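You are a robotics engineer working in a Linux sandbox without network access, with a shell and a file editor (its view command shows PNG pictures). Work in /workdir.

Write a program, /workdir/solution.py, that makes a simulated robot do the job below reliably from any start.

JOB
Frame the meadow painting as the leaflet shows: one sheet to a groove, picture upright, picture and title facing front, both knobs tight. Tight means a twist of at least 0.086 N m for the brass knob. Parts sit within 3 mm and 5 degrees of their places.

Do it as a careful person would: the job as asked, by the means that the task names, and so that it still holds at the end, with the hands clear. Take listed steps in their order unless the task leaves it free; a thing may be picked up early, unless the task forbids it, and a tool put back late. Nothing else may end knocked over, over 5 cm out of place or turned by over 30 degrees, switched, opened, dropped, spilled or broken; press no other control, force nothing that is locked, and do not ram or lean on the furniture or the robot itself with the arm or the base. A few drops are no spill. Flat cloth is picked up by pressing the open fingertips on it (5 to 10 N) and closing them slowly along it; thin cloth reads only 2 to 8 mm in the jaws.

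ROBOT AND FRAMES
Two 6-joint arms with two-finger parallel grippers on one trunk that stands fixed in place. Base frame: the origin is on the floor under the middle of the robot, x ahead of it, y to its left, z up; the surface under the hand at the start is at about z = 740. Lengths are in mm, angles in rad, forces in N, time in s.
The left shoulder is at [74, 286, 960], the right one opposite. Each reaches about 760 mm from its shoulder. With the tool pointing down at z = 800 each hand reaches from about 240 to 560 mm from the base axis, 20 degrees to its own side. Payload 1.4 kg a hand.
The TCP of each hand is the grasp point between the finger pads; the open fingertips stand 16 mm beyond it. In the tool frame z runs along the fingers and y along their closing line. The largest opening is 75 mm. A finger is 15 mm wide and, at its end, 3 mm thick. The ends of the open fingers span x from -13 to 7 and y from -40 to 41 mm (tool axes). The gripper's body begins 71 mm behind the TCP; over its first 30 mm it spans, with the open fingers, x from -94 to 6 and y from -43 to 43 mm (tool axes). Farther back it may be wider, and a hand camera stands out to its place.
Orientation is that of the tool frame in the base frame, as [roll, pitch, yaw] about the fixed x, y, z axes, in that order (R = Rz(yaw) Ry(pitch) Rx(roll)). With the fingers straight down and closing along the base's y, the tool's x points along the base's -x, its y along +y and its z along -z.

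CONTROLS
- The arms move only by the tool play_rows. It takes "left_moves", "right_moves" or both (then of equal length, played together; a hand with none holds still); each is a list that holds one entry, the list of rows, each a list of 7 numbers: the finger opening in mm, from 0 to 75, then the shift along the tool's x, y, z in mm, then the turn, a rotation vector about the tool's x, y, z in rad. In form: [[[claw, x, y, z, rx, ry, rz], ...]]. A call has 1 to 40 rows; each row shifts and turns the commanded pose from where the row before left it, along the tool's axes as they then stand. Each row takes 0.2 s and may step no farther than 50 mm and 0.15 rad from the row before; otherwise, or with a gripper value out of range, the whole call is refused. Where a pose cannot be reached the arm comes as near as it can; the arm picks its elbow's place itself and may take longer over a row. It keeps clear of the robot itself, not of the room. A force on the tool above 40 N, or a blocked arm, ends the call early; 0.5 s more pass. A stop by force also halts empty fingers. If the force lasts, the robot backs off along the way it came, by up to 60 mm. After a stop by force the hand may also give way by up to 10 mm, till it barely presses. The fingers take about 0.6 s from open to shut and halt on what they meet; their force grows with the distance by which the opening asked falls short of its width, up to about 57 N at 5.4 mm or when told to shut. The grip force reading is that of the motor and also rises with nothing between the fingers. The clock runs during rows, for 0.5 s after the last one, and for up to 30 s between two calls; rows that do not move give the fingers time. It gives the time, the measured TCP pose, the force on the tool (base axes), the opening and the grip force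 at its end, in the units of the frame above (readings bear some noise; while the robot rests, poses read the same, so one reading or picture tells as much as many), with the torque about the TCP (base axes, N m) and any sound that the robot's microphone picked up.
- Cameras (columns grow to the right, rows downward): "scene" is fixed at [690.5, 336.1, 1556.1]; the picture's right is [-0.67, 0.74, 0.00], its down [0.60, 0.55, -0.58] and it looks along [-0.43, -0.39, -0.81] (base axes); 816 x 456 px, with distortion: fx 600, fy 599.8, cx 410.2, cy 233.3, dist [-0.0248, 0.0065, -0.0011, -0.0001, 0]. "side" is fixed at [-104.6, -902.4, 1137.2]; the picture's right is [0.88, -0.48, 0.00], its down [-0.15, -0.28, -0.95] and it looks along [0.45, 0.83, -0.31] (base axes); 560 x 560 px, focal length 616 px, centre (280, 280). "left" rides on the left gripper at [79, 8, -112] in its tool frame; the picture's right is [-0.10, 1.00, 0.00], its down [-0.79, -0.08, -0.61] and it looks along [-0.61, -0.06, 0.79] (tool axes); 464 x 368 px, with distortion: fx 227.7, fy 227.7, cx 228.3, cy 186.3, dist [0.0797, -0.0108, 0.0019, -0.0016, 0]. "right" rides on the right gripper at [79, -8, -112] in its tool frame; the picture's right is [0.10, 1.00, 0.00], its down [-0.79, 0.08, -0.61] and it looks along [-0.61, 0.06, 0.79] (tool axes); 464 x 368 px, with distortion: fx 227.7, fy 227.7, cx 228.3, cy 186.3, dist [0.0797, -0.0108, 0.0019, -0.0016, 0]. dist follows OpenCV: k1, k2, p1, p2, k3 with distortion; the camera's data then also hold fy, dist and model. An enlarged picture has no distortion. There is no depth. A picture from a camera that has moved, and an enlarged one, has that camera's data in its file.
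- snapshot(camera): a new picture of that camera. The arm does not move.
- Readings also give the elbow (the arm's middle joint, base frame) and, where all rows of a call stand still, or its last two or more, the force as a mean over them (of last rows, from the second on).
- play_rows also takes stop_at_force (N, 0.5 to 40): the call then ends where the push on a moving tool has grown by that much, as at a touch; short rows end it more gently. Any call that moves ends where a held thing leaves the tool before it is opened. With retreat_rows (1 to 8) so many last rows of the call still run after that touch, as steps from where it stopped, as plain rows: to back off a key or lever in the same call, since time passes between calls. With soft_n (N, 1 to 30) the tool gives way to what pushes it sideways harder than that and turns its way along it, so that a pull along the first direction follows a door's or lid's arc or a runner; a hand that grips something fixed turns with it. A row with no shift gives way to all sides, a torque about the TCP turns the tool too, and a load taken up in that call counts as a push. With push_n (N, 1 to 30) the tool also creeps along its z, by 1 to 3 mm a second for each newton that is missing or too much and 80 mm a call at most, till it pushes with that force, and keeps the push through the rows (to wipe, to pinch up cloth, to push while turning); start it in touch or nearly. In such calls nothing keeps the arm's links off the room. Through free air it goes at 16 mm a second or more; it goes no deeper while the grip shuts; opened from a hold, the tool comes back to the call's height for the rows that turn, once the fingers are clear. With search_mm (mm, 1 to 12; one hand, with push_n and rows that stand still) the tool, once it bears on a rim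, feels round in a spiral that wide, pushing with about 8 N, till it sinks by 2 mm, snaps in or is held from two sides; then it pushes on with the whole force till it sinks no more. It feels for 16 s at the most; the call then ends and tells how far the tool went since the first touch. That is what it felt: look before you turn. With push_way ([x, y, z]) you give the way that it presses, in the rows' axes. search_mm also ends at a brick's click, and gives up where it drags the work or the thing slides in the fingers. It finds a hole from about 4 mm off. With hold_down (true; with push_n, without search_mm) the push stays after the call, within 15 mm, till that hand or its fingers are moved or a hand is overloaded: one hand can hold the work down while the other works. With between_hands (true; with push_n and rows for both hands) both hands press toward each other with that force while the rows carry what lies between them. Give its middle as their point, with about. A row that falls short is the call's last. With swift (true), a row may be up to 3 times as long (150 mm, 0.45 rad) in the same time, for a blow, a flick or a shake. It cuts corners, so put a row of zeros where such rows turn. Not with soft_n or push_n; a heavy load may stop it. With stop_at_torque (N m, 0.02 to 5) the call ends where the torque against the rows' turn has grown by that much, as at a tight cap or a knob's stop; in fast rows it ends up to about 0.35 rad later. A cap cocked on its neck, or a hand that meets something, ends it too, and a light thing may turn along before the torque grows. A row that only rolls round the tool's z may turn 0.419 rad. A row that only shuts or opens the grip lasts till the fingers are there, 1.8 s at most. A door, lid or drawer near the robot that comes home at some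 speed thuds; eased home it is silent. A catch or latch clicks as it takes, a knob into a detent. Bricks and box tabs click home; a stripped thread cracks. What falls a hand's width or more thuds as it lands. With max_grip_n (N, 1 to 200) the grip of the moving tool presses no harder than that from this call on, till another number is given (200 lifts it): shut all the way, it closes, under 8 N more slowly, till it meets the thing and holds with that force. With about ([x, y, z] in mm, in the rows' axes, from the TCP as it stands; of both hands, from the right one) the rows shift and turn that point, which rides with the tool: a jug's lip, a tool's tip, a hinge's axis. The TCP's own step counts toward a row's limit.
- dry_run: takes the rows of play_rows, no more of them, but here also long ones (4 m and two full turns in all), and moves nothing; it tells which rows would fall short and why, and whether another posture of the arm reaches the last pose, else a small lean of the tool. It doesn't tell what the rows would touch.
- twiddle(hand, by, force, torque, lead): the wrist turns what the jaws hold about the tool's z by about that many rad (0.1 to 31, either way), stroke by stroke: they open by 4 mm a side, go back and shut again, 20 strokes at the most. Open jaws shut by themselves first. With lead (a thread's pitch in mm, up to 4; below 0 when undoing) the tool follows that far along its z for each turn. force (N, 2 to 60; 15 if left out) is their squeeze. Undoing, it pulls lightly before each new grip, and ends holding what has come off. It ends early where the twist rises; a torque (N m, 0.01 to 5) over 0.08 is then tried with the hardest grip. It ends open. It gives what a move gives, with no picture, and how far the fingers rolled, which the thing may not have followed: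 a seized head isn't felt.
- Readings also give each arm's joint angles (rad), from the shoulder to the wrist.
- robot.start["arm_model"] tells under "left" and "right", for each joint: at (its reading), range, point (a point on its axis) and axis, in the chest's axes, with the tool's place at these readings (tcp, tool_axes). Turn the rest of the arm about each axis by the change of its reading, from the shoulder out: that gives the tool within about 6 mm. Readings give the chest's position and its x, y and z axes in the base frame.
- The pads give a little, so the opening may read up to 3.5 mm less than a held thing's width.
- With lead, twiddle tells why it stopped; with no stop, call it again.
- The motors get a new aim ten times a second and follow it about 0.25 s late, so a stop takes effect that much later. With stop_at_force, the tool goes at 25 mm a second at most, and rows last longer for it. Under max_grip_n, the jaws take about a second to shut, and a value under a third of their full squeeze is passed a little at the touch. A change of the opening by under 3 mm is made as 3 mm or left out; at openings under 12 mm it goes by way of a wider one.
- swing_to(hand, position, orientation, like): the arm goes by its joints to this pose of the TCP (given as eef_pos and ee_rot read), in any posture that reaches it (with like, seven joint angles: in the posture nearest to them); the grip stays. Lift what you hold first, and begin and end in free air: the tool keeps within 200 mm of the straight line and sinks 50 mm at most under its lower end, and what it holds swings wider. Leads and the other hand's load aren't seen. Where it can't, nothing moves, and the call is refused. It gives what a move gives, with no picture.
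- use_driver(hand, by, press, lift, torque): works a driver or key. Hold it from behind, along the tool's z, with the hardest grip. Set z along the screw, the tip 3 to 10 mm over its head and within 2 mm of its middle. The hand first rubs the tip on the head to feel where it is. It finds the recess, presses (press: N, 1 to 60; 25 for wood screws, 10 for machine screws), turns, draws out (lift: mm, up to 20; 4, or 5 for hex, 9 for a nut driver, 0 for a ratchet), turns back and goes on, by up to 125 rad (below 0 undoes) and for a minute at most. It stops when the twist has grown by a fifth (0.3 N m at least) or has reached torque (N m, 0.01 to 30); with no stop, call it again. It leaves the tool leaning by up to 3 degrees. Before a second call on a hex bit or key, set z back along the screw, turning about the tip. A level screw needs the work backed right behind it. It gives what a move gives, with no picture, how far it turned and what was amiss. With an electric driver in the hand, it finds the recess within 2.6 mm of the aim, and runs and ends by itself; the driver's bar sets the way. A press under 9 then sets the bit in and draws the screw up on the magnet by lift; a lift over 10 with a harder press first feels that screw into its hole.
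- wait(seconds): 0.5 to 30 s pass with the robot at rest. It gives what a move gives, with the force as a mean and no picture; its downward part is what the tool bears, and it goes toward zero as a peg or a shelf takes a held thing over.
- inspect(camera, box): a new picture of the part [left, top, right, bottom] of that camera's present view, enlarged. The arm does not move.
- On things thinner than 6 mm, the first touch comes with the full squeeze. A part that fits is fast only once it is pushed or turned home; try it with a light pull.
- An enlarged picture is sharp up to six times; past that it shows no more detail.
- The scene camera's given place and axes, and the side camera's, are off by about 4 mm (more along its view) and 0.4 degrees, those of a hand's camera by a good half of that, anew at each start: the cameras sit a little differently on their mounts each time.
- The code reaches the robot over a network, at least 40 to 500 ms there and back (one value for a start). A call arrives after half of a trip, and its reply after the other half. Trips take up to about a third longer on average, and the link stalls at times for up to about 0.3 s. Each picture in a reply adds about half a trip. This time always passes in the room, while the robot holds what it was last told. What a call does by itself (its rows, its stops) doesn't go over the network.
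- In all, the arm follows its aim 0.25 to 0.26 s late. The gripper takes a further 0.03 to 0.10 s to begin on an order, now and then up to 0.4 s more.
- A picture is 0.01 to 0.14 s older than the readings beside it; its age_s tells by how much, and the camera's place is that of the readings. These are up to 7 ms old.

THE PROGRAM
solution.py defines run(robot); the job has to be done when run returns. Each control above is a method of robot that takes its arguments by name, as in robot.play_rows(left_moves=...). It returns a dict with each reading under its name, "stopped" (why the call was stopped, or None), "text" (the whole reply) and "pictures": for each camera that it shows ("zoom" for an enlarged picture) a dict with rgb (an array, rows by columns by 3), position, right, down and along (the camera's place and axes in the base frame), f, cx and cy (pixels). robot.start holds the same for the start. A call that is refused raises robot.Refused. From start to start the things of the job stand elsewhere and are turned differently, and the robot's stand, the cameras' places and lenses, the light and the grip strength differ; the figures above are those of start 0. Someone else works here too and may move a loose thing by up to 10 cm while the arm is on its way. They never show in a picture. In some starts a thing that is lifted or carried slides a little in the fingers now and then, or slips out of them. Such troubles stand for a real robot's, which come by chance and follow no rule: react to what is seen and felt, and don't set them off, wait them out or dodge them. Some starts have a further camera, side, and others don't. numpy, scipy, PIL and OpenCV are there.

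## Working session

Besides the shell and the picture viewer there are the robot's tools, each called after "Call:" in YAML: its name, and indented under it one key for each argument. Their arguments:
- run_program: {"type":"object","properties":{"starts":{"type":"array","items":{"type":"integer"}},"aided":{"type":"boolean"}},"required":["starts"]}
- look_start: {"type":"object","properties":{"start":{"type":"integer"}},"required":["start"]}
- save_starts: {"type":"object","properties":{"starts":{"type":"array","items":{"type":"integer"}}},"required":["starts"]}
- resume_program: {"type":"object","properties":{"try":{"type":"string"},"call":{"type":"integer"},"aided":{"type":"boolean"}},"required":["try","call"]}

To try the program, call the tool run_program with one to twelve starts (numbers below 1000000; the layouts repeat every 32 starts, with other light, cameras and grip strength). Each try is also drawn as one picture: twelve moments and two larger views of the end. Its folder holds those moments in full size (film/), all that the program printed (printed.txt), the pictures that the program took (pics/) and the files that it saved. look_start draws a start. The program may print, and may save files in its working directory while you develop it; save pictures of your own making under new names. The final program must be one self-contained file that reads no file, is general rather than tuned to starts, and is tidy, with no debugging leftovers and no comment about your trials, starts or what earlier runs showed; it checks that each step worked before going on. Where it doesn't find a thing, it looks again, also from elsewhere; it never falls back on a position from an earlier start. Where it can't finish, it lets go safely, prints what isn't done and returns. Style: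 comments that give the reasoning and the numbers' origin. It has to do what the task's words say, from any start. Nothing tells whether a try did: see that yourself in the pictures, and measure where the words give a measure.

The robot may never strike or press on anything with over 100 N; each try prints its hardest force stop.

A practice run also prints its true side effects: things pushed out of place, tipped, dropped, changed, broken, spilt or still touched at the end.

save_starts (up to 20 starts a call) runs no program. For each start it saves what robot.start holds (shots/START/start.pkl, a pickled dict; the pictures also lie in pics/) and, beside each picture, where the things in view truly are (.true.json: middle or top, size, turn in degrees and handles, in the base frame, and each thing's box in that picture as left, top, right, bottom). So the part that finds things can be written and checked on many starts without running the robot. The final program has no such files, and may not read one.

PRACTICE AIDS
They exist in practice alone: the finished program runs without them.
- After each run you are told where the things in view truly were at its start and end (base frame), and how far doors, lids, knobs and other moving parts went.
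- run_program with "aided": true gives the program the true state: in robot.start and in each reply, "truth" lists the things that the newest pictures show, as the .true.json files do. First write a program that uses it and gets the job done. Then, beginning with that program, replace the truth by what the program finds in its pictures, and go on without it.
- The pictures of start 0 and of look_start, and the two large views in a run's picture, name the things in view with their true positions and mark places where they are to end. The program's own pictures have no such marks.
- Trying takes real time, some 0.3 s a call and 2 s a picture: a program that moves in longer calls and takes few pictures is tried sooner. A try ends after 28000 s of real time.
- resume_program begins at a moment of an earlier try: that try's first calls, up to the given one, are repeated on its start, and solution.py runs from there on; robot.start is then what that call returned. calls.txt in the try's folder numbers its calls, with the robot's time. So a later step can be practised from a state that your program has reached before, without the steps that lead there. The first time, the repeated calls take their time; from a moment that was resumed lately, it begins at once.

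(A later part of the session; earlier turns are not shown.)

```bash
cd /workdir; wc -l dev/src/*.py dev/*.py; cat dev/hooks.py; cat dev/mk.sh; cat dev/run2.py
```

```text
   216 dev/src/a_geom.py
   130 dev/src/b_shapes.py
   249 dev/src/c_vision.py
    82 dev/src/c_wscan.py
   155 dev/src/d_kin.py
   133 dev/src/e_grasps.py
   319 dev/src/f_bench.py
   296 dev/src/g_worker.py
   150 dev/src/h_find.py
   450 dev/src/i_job.py
    10 dev/src/z_run.py
    76 dev/dv.py
   123 dev/hooks.py
   110 dev/lib0.py
    18 dev/ml.py
    16 dev/mont.py
    38 dev/off.py
    54 dev/probe1.py
    17 dev/probe2.py
    20 dev/run1.py
    13 dev/run2.py
    12 dev/run3.py
     3 dev/sub.py
    18 dev/t1.py
     7 dev/t10.py
    25 dev/t11.py
    25 dev/t12.py
     8 dev/t13.py
    10 dev/t14.py
    14 dev/t15.py
    22 dev/t16.py
    12 dev/t17.py
    11 dev/t18.py
    22 dev/t19.py
    17 dev/t2.py
    13 dev/t20.py
     7 dev/t21.py
    12 dev/t22.py
    21 dev/t23.py
    11 dev/t24.py
    12 dev/t25.py
    73 dev/t3.py
     8 dev/t4.py
    11 dev/t5.py
     7 dev/t6.py
    16 dev/t7.py
    31 dev/t8.py
    33 dev/t9.py
  3136 total
# dev logging by wrapping methods
_LOG=[None,0,0]
def log(*a):
    if _LOG[0] is None: _LOG[0]=open('trace.txt','w')
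    print(*[f'{x:.2f}' if isinstance(x,float) else x for x in a],file=_LOG[0],flush=True)
def sh(n): return {'first upright':'u1','second upright':'u2','first knob':'k1','second knob':'k2','left':'L','right':'R'}.get(n,n.split()[0])
def save_fit(fit,tag):
    ims=[overlay(v,fit.poses(),1.5,tag) for v in fit.views];h=max(i.shape[0] for i in ims)
    im=np.hstack([np.pad(i,((0,h-i.shape[0]),(0,0),(0,0))) for i in ims]);_LOG[1]+=1
    cv2.imwrite(f'L{_LOG[1]:03d}.jpg',im[...,::-1],[1,88])
    log(f'  L{_LOG[1]:03d}',tag,*[f"{sh(n)}:{fit.count[n]}/{fit.support[n]:.2f}" for n in fit.count if fit.count[n] or n not in POSTS],*[f"{sh(n)}{six(inv(fit.prior[n])@fit[n]).round(1).tolist()}".replace(', ',' ').replace('-0.0','0').replace('0.0','0') for n in fit.free if n in fit.count and fit.count[n] or n in HANDS])
def hook(cls,name,before=None,after=None):
    if not hasattr(cls,name): return
    old=getattr(cls,name)
    def new(self,*a,**k):
        if before: before(self,*a,**k)
        try: r=old(self,*a,**k)
        except Trouble as e:
            if before: log('  !!',name,e)
            raise
        if after: after(self,r,*a,**k)
        return r
    setattr(cls,name,new)
def brief(x): return x.hand if isinstance(x,Arm) else x if isinstance(x,(str,int,float)) else ('tool'+str(six(x.tools[0]).round().astype(int).tolist()).replace(', ',' ') if isinstance(x,Grasps) and len(x.tools)==1 else '')
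_TR={}
def _truth(t):
    old=_TR.setdefault(t['name'],[]);c=np.array(t['centre'])
    if old and min(np.linalg.norm(c-o) for o in old)>3 and t['name'] in('frame foot','sheet rack','frame parts board','frame leaflet'): log('  MOVED',t['name'],c,t['yaw'],t['tilt'],f'c{_LOG[2]}')
    if not old or min(np.linalg.norm(c-o) for o in old)>3: old.append(c)
    _TR.setdefault('last',{})[t['name']]=t
class Counter:
    def __init__(s,r): s._r=r;s.start=r.start;s.Refused=r.Refused
    def __getattr__(s,n):
        f=getattr(s._r,n)
        def g(*a,**k):
            _LOG[2]+=1;r=f(*a,**k)
            if r.get('stopped'): log('  STOP',r['stopped'])
            for key in r:
                if 'sound' in key or 'hear' in key: log('  SOUND',r[key])
            if any(w in r.get('text','') for w in('thud','click','crack')): log('  SOUND',r['text'][-120:].replace('\n',' '))
            for t in r.get('truth') or []: _truth(t)
            return r
        return g
hook(Worker,'look',after=lambda s,r,arms,doubts,*a,**k:save_fit(r,'+'.join(x.hand[0] for x in arms)))
hook(Worker,'settle',after=lambda s,r,arm,pose,tol,point=(0,0,0),run_up=(),rounds=0:log('  settle',tol,(carry(pose,point)-carry(arm.pose(),point)).round(1),'trim',arm.trim.round(1),f'c{_LOG[2]}'))
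def _sight(s,r,arm,bases,doubt):
    log('  sight',arm.hand,*[f"{x[2]}{six(inv(arm.pose()@arm.camera())@s.pose(x[2])@x[3]).round(1).tolist()}".replace(', ',' ') for x in r])
hook(Worker,'sight',after=_sight)
def _flaws(s,r,*a):
    for a in s.arms.values(): log('flaws',a.hand,(a.flaws[0]/DEG).round(1),a.flaws[3,:3].round(1),(a.flaws[3,3:]/DEG).round(1),a.flaws[4,:3].round(1))
    log('bases',*[six(s.pose(n))[[0,1,5]].round(1) for n in('foot','board','rack')])
hook(Worker,'survey',after=_flaws)
for _n in ('take','hand_over','set_down','fit_part','line_up','insert','thread','let_go','park','screw','draw_foot','locate','recover','retreat','fetch_early','press','tighten'):
    hook(Fitter,_n,before=(lambda n:lambda s,*a,**k:log(n,*[brief(x) for x in (*a,*k.values())],f'c{_LOG[2]}'))(_n))
hook(Bench,'path',after=lambda s,r,arm,goal:r is None and log('  nopath',arm.hand,s.clearance(arm,np.array([arm.joints,goal]),s.tool_balls(arm),company=s.company(s.other(arm)))))
def _meas(s,r,arm,name):
    log('    at',name,six(inv(s.site(name)@SEATS[name])@s.pose(name)@(FLIP if name.endswith('rail') and abs(heading(inv(s.site(name))@s.pose(name)))>90 else np.eye(4))).round(1))
_JD=[]
def _play(s,r,arm,*a,**k):
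    _JD.append((arm.hand,arm.inverse(arm.aim)[0],arm.joints,s.reply[arm.hand+'_contact_force'],s.reply[arm.hand+'_ft_torque']))
    if len(_JD)%20==0: pickle.dump(_JD,open('jd.pkl','wb'))
hook(Worker,'play',after=_play)
def _state(W):
    d={k:v for k,v in W.__dict__.items() if k not in('robot','reply')};d['arms']={h:a.__dict__ for h,a in W.arms.items()}
    d['grasp']={k:(g.tools,g.widths,g.costs,g.fits) for k,g in W.grasp.items()};return d
def _look(s,fit,arms,doubts,focus=None,beside=()):
    pics=[dict(jpg=cv2.imencode('.png',v.picture.rgb)[1],f=v.picture.f,middle=v.picture.middle,pose=v.picture.pose) for v in fit.views]
    pickle.dump((_state(s),[a.hand for a in arms],doubts,focus,list(beside),pics),open(f'L{_LOG[1]:03d}.pkl','wb'))
hook(Worker,'look',after=_look)
hook(Fitter,'measure',after=_meas)
hook(Fitter,'lag',after=lambda s,r,arm,*a:log('  lag',float(r),(arm.pose()[:3,3]-arm.pose(arm.goal)[:3,3]).round(1),s.reply[arm.hand+'_contact_force']))
hook(Fitter,'close_on',after=lambda s,r,arm,name,g:log('  width',s.reply[arm.hand+'_gripper_width'],'of',g.widths[0],s.reply[arm.hand+'_grip_force'],six(s.poses[name]@g.tools[0]).round(1)))
def load_state(robot,blob):
    import base64,zlib
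    d,n=pickle.loads(zlib.decompress(base64.b64decode(blob)));_LOG[2]=n
    W=Fitter.__new__(Fitter);W.robot,W.reply=robot,robot.start;W.arms={}
    for h,a in d.pop('arms').items():
        W.arms[h]=Arm.__new__(Arm);W.arms[h].__dict__.update({'lens':(227.7,np.array([228.3,186.3]),np.array([464,368])),**a})
    d['grasp']={k:Grasps(*v) for k,v in d['grasp'].items()};W.__dict__.update(d);return W
def save_state(W,tag):
    d={k:v for k,v in W.__dict__.items() if k not in('robot','reply')};d['arms']={h:a.__dict__ for h,a in W.arms.items()}
    d['grasp']={k:(g.tools,g.widths,g.costs,g.fits) for k,g in W.grasp.items()}
    pickle.dump((d,_LOG[2]),open(f'state_{_LOG[2]}.pkl','wb'));log('STATE',tag,'call',_LOG[2])
hook(Fitter,'knob_gap',after=lambda s,r,*a:log('    gap',float(r)))
hook(Fitter,'above',after=lambda s,r,*a:log('  above',float(r)))
def _tq(s,r,arm,*a,**k):
    if arm.claw==0 and not s.things(arm.hand) and abs(arm.opening-17)<4: log('    tq',s.reply[arm.hand+'_grip_force'],s.reply[arm.hand+'_ft_torque'][2])
hook(Worker,'glide',after=_tq)

hook(Fitter,'bring',before=lambda s,name:save_state(s,name))
def _err(s,name):
    t=_TR.get('last',{}).get({'foot':'frame foot','board':'frame parts board','rack':'sheet rack','leaflet':'frame leaflet'}.get(name,name))
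    P=s.pose(name);c=carry(P,[(SHAPES[name].corners.min(0)+SHAPES[name].corners.max(0))/2])[0]
    return f"{c.round()} h{heading(P):.0f} lean{lean(P):.0f} truth {t and (t['centre'],t['yaw']+90,t['tilt'])}"
hook(Seeker,'confirm',after=lambda s,r,name,pose:log('  confirm',name,r,six(pose.astype(float)).round(),'->',_err(s,name),s.holder[name],f'c{_LOG[2]}'))
hook(Seeker,'suspects',after=lambda s,r,name,middle,ov:r and log('  suspects',middle[:2].round(),*[f"{l:.2f}@{p[0,3]:.0f},{p[1,3]:.0f}" for l,p in r[:3]]))
hook(Worker,'survey',before=lambda s:[log('scan',n,_err(s,n)) for n in LARGE])
_solve=Fit.solve
def _solve2(self):
    f=_solve(self)
    if sys._getframe(1).f_code.co_name=='confirm':
        n=next(iter(f.free));_CF.append(f);log('    rival',f"{f.count[n]}/{f.support[n]:.2f} s{f.score():.1f}",six(f[n]).round())
    return f
Fit.solve=_solve2;_CF=[]
def _cf(s,r,name,pose):
    if _CF: f=max([f for f in _CF if f.views[0].picture is _CF[-1].views[0].picture],key=Fit.score);save_fit(f,'confirm');_CF.clear()
hook(Seeker,'confirm',after=_cf)
def print(*a): log('TROUBLE' if str(a[0]).startswith('Trouble') else 'PRINT',*a,f'c{_LOG[2]}')
_run=run
def run(robot):
    import traceback,builtins
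    R=Counter(robot)
    for t in robot.start.get('truth') or []: _truth(t)
    try:
        if 'STATE' in globals(): dev_resume(load_state(R,STATE))
        else: dev_main(R)
    except Exception as e: log('FAILED',*traceback.format_exc().split('\n')[-9:]);builtins.print('crash',repr(e)[:150])
    log('END',f'c{_LOG[2]}',f'cpu{time.process_time():.0f}')
def dev_main(R): _run(R)
def dev_resume(W):
    for name in SEATS:
        if W.holder[name]!='foot' or name in KNOBS and W.poses[name][2,3]>TOP_Z+1: W.persist(name,functools.partial(W.bring,name))
    for a in W.arms.values(): W.park(a)
#!/bin/bash
# mk.sh run1 [state.pkl]
cd /workdir; cat dev/src/[a-z]_*.py dev/dv.py dev/hooks.py ${1:+dev/$1.py} > solution.py
[ -n "$2" ] && python -c "import base64,zlib;print('STATE='+repr(base64.b64encode(zlib.compress(open('$2','rb').read()))))" >> solution.py
python -m py_compile solution.py
def dev_main(R):
    W=Fitter(R);loc=W.locate
    W.locate=lambda n: loc(n) if n in LARGE else None
    W.explore()
    def pk(p): return dict(jpg=cv2.imencode('.png',p.rgb)[1],f=p.f,middle=p.middle,pose=p.pose)
    ov=W.overview();D={'ov':{c:pk(p) for c,p in ov.items()},'tiles':[]}
    for m in TILES:
        focus=square(m,TILE+50);ps={}
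        for camera,whole in ov.items():
            if whole.shows(whole.pixels(carry(inv(whole.pose),square(m,TILE)))).any():
                p=W.snap(camera,(whole.f,whole.middle,whole.size),carry(inv(whole.pose),focus));p.pose=whole.pose;ps[camera]=pk(p)
        D['tiles'].append(ps)
    D['state']=_state(W);D['truth']=_TR['last'];pickle.dump(D,open('tiles.pkl','wb'));save_state(W,'explored')
```

```bash
cd /workdir; cat dev/src/a_geom.py dev/src/b_shapes.py
```

```text
import copy
import functools
import itertools

import cv2
import numpy as np
from scipy.optimize import least_squares
from scipy.sparse.csgraph import dijkstra
from scipy.spatial import ConvexHull, cKDTree
from scipy.spatial.distance import cdist
from scipy.spatial.transform import Rotation

DEG = np.pi / 180
X, Y, Z = np.eye(3)


# ---------------------------------------------------------------------------
# Rigid poses: 4 x 4 matrices or stacks of them, lengths in mm
# ---------------------------------------------------------------------------

def rot(vector):
    if np.ndim(vector) > 1:
        return Rotation.from_rotvec(vector).as_matrix()
    return cv2.Rodrigues(np.asarray(vector, float))[0]


def rotvec(matrix):
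    return Rotation.from_matrix(matrix[..., :3, :3]).as_rotvec()


def frame(rotation=np.eye(3), position=(0, 0, 0)):
    pose = np.zeros(np.shape(rotation)[:-2] + (4, 4))
    pose[..., :3, :3], pose[..., :3, 3], pose[..., 3, 3] = rotation, position, 1
    return pose


def shift(x=0.0, y=0.0, z=0.0):
    return frame(position=(x, y, z))


def turn(axis, degrees):
    return frame(rot(np.asarray(axis) * degrees * DEG))


def inv(pose):
    back = np.swapaxes(pose[..., :3, :3], -1, -2)
    return frame(back, -(back @ pose[..., :3, 3:])[..., 0])


def twist(six):
    return frame(rot(six[..., 3:]), six[..., :3])


def untwist(pose):
    return np.concatenate([pose[..., :3, 3], rotvec(pose)], axis=-1)


def rigid(pose):
    """The pose without the rounding errors that products with inverses would blow up."""
    return twist(untwist(pose))


def carry(pose, points):
    """The points as moved by the pose; by a stack of poses, one set of points for each."""
    offset = pose[:3, 3] if pose.ndim == 2 else pose[..., None, :3, 3]
    return np.asarray(points, float) @ np.swapaxes(pose[..., :3, :3], -1, -2) + offset


def unit(vector):
    return vector / np.linalg.norm(vector, axis=-1, keepdims=True)


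def heading(pose):
    """Turn about the vertical in degrees."""
    return np.arctan2(pose[1, 0], pose[0, 0]) / DEG


def lean(pose):
    """Angle between the pose's z and the vertical in degrees."""
    return np.arccos(np.clip(pose[2, 2], -1, 1)) / DEG


def level(x, y, z, degrees=0.0):
    return shift(x, y, z) @ turn(Z, degrees)


def apart(a, b):
    """Distance (mm) and angle (degrees) between two poses."""
    six = untwist(inv(a) @ b)
    return np.linalg.norm(six[:3]), np.linalg.norm(six[3:]) / DEG


def blend(a, b, part):
    """The pose that lies `part` of the straight way from a to b."""
    return frame(a[:3, :3] @ rot(part * rotvec(inv(a) @ b)), a[:3, 3] + part * (b[:3, 3] - a[:3, 3]))


def spread(mm, degrees):
    """Square root of a pose's covariance, from standard deviations along and about its own axes."""
    return np.diag(np.r_[np.broadcast_to(mm, 3), np.broadcast_to(degrees, 3) * DEG])


class Shape:
    """A body as the cameras see it (edges, round outlines) and as it blocks (convex solids)."""

    def __init__(self):
        self.edges, self.rods, self.balls, self.solids, self.corners = [], [], [], [], np.zeros((0, 3))

    def solid(self, points):
        hull = ConvexHull(points)
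        self.solids.append(np.unique(hull.equations.round(6), axis=0))
        self.corners = np.r_[self.corners, np.asarray(points, float)[hull.vertices]]
        return self

    def join(self, other, pose):
        """Take in the straight edges and the solids of another body that has this pose."""
        self.edges += list(carry(pose, other.edges))
        self.solids += [planes @ inv(pose) for planes in other.solids]
        self.corners = np.r_[self.corners, carry(pose, other.corners)]
        return self

    def line(self, *points):
        self.edges += [(a, b) for a, b in zip(points, points[1:])]
        return self

    def block(self, xs, ys, zs):
        return self.solid(list(itertools.product(xs, ys, zs)))

    def box(self, xs, ys, zs):
        for z in zs:
            self.rim(xs, ys, z)
        for x, y in itertools.product(xs, ys):
            self.line((x, y, zs[0]), (x, y, zs[1]))
        return self.block(xs, ys, zs)

    def rim(self, xs, ys, z):
        (a, b), (c, d) = xs, ys
        return self.line((a, c, z), (b, c, z), (b, d, z), (a, d, z), (a, c, z))

    def tenon(self, x, y, depth, chamfer=1.5):
        """A tenon of these half widths under the origin."""
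        self.box((-x, x), (-y, y), (chamfer - depth, 0)).rim((chamfer - x, x - chamfer), (chamfer - y, y - chamfer), -depth)
        return self.solid([(a * (x - less), b * (y - less), chamfer - depth - less)
                           for a, b, less in itertools.product((-1, 1), (-1, 1), (0, chamfer))])

    def profile(self, outline, ys):
        """Edges of an outline in x and z that is drawn out along y."""
        for y in ys:
            self.line(*[(x, y, z) for x, z in outline + outline[:1]])
        for x, z in outline:
            self.line((x, ys[0], z), (x, ys[1], z))
        return self

    def ring(self, x, y, z, radius, sides=16):
        # The chords straddle the circle, so that on average they lie on it.
        reach = radius * 1.5 / (0.5 + np.cos(np.pi / sides))
        angles = np.linspace(0, 2 * np.pi, sides + 1)
        return self.line(*[(x + reach * np.cos(a), y + reach * np.sin(a), z) for a in angles])

    def rod(self, x, y, zs, radius):
        self.rods.append((x, y, zs, radius))
        angles = np.arange(12) * np.pi / 6
        return self.solid([(x + radius * np.cos(a), y + radius * np.sin(a), z) for a in angles for z in zs])

    def ball(self, middle, radius):
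        self.balls.append((np.array(middle, float), radius))
        ways = np.array([w for w in itertools.product((-1, 0, 1), repeat=3) if any(w)], float)
        return self.solid(middle + 0.97 * radius * unit(ways))

    def outline(self, eye):
        """All straight edges, and the outlines that the rods and balls have for an eye at that place."""
        edges = list(self.edges)
        for middle, radius in self.balls:
            across = np.linalg.svd([eye - middle])[2][1:]
            angles = np.linspace(0, 2 * np.pi, 17)
            rim = middle + 1.01 * radius * np.c_[np.cos(angles), np.sin(angles)] @ across
            edges += zip(rim, rim[1:])
        for x, y, zs, radius in self.rods:
            to_eye = eye[:2] - (x, y)
            far = np.linalg.norm(to_eye)
            if far > 1.5 * radius:
                for side in (-1, 1):
                    a = np.arctan2(to_eye[1], to_eye[0]) + side * np.arccos(radius / far)
                    edges.append([(x + radius * np.cos(a), y + radius * np.sin(a), z) for z in zs])
        return np.array(edges, float).reshape(-1, 2, 3)

    def hides(self, points, eye, grow=-0.15):
        """Which of the points lie behind this body for the eye (all in the body's frame)."""
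        hidden = np.zeros(len(points), bool)
        for planes in self.solids:
            outside = points @ planes[:, :3].T + planes[:, 3] - grow
            rate = (eye - points) @ planes[:, :3].T
            cut = -outside / np.where(np.abs(rate) < 1e-9, 1e-9, rate)
            enter = np.where(rate <= -1e-9, cut, 0).max(axis=1)
            leave = np.where(rate > -1e-9, cut, 1).min(axis=1)
            hidden |= (leave > np.maximum(enter, 0)) & (enter < 1)
        return hidden

    def gap(self, points):
        """Distance of each point from this body (a lower bound; below 0 inside)."""
        beyond = points - np.clip(points, self.corners.min(axis=0), self.corners.max(axis=0))
        gap = np.sqrt(np.einsum("...k,...k->...", beyond, beyond))
        near = gap < 60
        faces = np.min([(p[:, :3] @ points[near].T + p[:, 3:]).max(axis=0) for p in self.solids], axis=0)
        gap[near] = np.where(gap[near] > 0, np.maximum(gap[near], faces), faces)
        return gap

    def beads(self, spacing=12):
        """Points on the corners and along the edges."""
        runs = [np.linspace(a, b, int(np.linalg.norm(np.subtract(a, b)) / spacing) + 2) for a, b in self.edges]
        points = np.concatenate([self.corners] + runs)
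        return points[np.unique(np.round(points / 5), axis=0, return_index=True)[1]]


def span(middle, size):
    return middle - size / 2, middle + size / 2


# ---------------------------------------------------------------------------
# The kit, measured in enlarged pictures. All bodies have x toward the back of
# the frame, y to its left and z up.
# ---------------------------------------------------------------------------

TABLE_Z = 740.0
FOOT_Z, BOARD_Z, RACK_Z = 762.0, 761.0, 749.0  # top faces, which hold the origins of these three
FRAME_X = 14.0  # plane of the frame on the foot
POST_Y = 64.0
POST_HEIGHT, STUD_HEIGHT = 157.0, 28.0
POST_TENON, RAIL_TENON, TITLE_TENON = 16.0, 10.0, 8.0
RAIL_LENGTH = 100.6
RAIL_FLOOR = 14.0  # the sheets stand on the floor of the bottom rail's channel
GROOVE_PITCH, GROOVE_WIDTH = 6.2, 3.1
SHEET_WIDTH, SHEET_HEIGHT = 112.0, 148.0
TOP_HEIGHT = 20.0
THREAD, PITCH = 4.6, 0.8  # a knob slides down its stud to this height; from there on it is screwed
SHEETS = ["backing board", "meadow painting", "window mount", "clear pane"]  # from the rear groove to the front one
POSTS, KNOBS = ["first upright", "second upright"], ["first knob", "second knob"]


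def foot_shape():
    shape = Shape().box(span(0, 96), span(0, 190), (-20, 0))
    for side in (-1, 1):
        shape.rim(span(FRAME_X, 22.8), span(side * POST_Y, 12.8), 0)
    return shape.rim(span(FRAME_X, 10.8), span(0, 60.8), 0).rim(span(-29, 8.8), span(0, 40.8), 0)


def board_shape():
    shape = Shape().box(span(0, 190), span(0, 260), (-20.7, 0))
    return shape.rim(span(0, 8.8), span(85, 40.8), 0).rim(span(45, 10.8), span(-65, 60.8), 0)


def rack_shape():
    shape = Shape().box(span(0, 160), span(0, 280), (-8, 0))
    for x, y, side in itertools.product((-50, 52), (-70, 70), (-1, 1)):
        shape.box(span(x + side * 5.5, 8), span(y, 80), (0, 22))
    return shape


def post_shape():
    """Origin on the shoulder above the tenon; the grooves face +y."""
    shape, top = Shape(), POST_HEIGHT
    shape.block((-16, 16), (-7, 7), (0, top)).tenon(11, 6, POST_TENON)
    shape.rod(0, 0, (top, top + STUD_HEIGHT - 1), 2.4).rim((-16, 16), (-7, 7), top)
    shape.line((-16, 13, 0), (-16, -7, 0), (16, -7, 0), (16, 13, 0))
    walls = [-16] + [k * GROOVE_PITCH + s * GROOVE_WIDTH / 2 for k in (-1.5, -0.5, 0.5, 1.5) for s in (-1, 1)] + [16]
    for a, b in zip(walls[::2], walls[1::2]):
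        # The last 4 mm of each rib are bevelled as a lead-in for the sheets.
        shape.block((a, b), (7, 13), (0, top - 2)).line((a, 13, top - 4), (a, 13, 0), (b, 13, 0), (b, 13, top - 4))
    return shape.line((-16, -7, 0), (-16, -7, top)).line((16, -7, 0), (16, -7, top))


def rail_shape():
    """Origin on the shoulder above the tenon."""
    ys = span(0, RAIL_LENGTH)
    half = [(16, 0), (16, 20), (11.7, 20), (11.7, RAIL_FLOOR)]
    shape = Shape().profile(half + [(-x, z) for x, z in half[::-1]], ys).tenon(5, 30, RAIL_TENON)
    return shape.block((-16, 16), ys, (0, RAIL_FLOOR)).block((-16, -11.7), ys, (0, 20)).block((11.7, 16), ys, (0, 20))


def top_shape():
    """Origin under the middle. The channel for the sheets is on the underside, out of sight."""
    shape = Shape().box(span(0, 32), span(0, 142), (0, TOP_HEIGHT))
    return shape.ring(0, -POST_Y, TOP_HEIGHT, 3.15, 8).ring(0, POST_Y, TOP_HEIGHT, 3.15, 8)


def title_shape():
    """Origin on the shoulder above the tenon; the plate is on the sloping face."""
    section, ys = [(-8, 0), (8, 0), (8, 16), (0, 16), (-8, 2)], span(0, 68)
    shape = Shape().profile(section, ys).solid([(x, y, z) for x, z in section for y in ys])
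    low, high = (-7.5, 3.5), (-1.1, 14.8)
    shape.line(*[(x, y, z) for (x, z), y in ((low, -31), (low, 31), (high, 31), (high, -31), (low, -31))])
    return shape.tenon(4, 20, TITLE_TENON)


def knob_shape():
    """Origin under the middle: a knurled collar with a ball on it."""
    return Shape().rod(0, 0, (1.5, 10), 8.9).ring(0, 0, 10, 8.9).ball((0, 0, 15.3), 6.3)


def sheet_shape():
    """Origin under the middle of the lower edge."""
    return Shape().box((-1, 1), span(0, SHEET_WIDTH), (0, SHEET_HEIGHT))


def leaflet_shape():
    """Origin under the lower edge of its sheet, which leans back by 30 degrees on a stand with two ribs."""
    shape = Shape().line((0, -210, 1), (153, -210, 265), (153, 210, 265), (0, 210, 1)).rim((0, 193), (-210, 210), 1)
    shape.solid([(x + back, y, z) for x, z in ((0, 0), (153, 265)) for y in (-210, 210) for back in (0, 2)])
    for rib in (-126, 126):
        shape.line((5, rib, 1), (183, rib, 1), (123, rib, 210))
        shape.solid([(x, y, z) for x, z in ((2, 0), (183, 0), (123, 210)) for y in span(rib, 2)])
    return shape


# The slab that the arms stand on, the mast behind them, and the table.
SURROUNDINGS = (Shape().block((-80, 166), span(0, 870), (795, 864)).block((-100, 30), span(0, 120), (860, 1800))
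                .block((0, 2000), span(0, 3000), (TABLE_Z - 300, TABLE_Z)))

SHAPES = {"leaflet": leaflet_shape(), "foot": foot_shape(), "board": board_shape(), "rack": rack_shape(),
          "bottom rail": rail_shape(), "top rail": top_shape(), "title block": title_shape(),
          **dict.fromkeys(POSTS, post_shape()), **dict.fromkeys(KNOBS, knob_shape()),
          **dict.fromkeys(SHEETS, sheet_shape())}

# Where the board and the rack keep their parts.
STORED = {POSTS[0]: ("board", shift(62, 85)), POSTS[1]: ("board", shift(62, 15)),
          KNOBS[0]: ("board", shift(-62, 105)), KNOBS[1]: ("board", shift(-62, 60)),
          "top rail": ("board", shift(-58, -45)),
          **{name: ("rack", shift(x, y)) for name, (x, y) in zip(SHEETS, [(52, -70), (52, 70), (-50, -70), (-50, 70)])}}
# The board has slots for these two as well, but they mostly lie about.
SLOTS = {"bottom rail": ("board", shift(45, -65)), "title block": ("board", shift(0, 85))}


# A finger is a wedge with a straight edge at x = 6. Its sections: z, the x of the slanting edge, thickness.
FINGER = np.array([(16, -6, 3), (-8, -26, 6), (-26, -44, 10), (-42, -66, 16), (-56, -95, 21), (-71, -95, 21)], float)


@functools.lru_cache(maxsize=None)
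def hand_shape(opening):
    """The hand without its camera, in the tool's frame; measured in side views."""
    shape = Shape()
    for side in (-1, 1):
        for pair in zip(FINGER, FINGER[1:]):
            shape.solid([(x, side * (opening / 2 + y), z) for z, far, thick in pair
                         for x, y in ((6, 0), (6, thick), (far, 0), (far, min(thick, 3 + thick / 3)))])
    shape.block((-95, 6), (-42, 42), (-93, -64)).block((-96, -73), (-14, 14), (-110, -93))
    return shape.rod(-44, 0, (-198, -93), 30)
```

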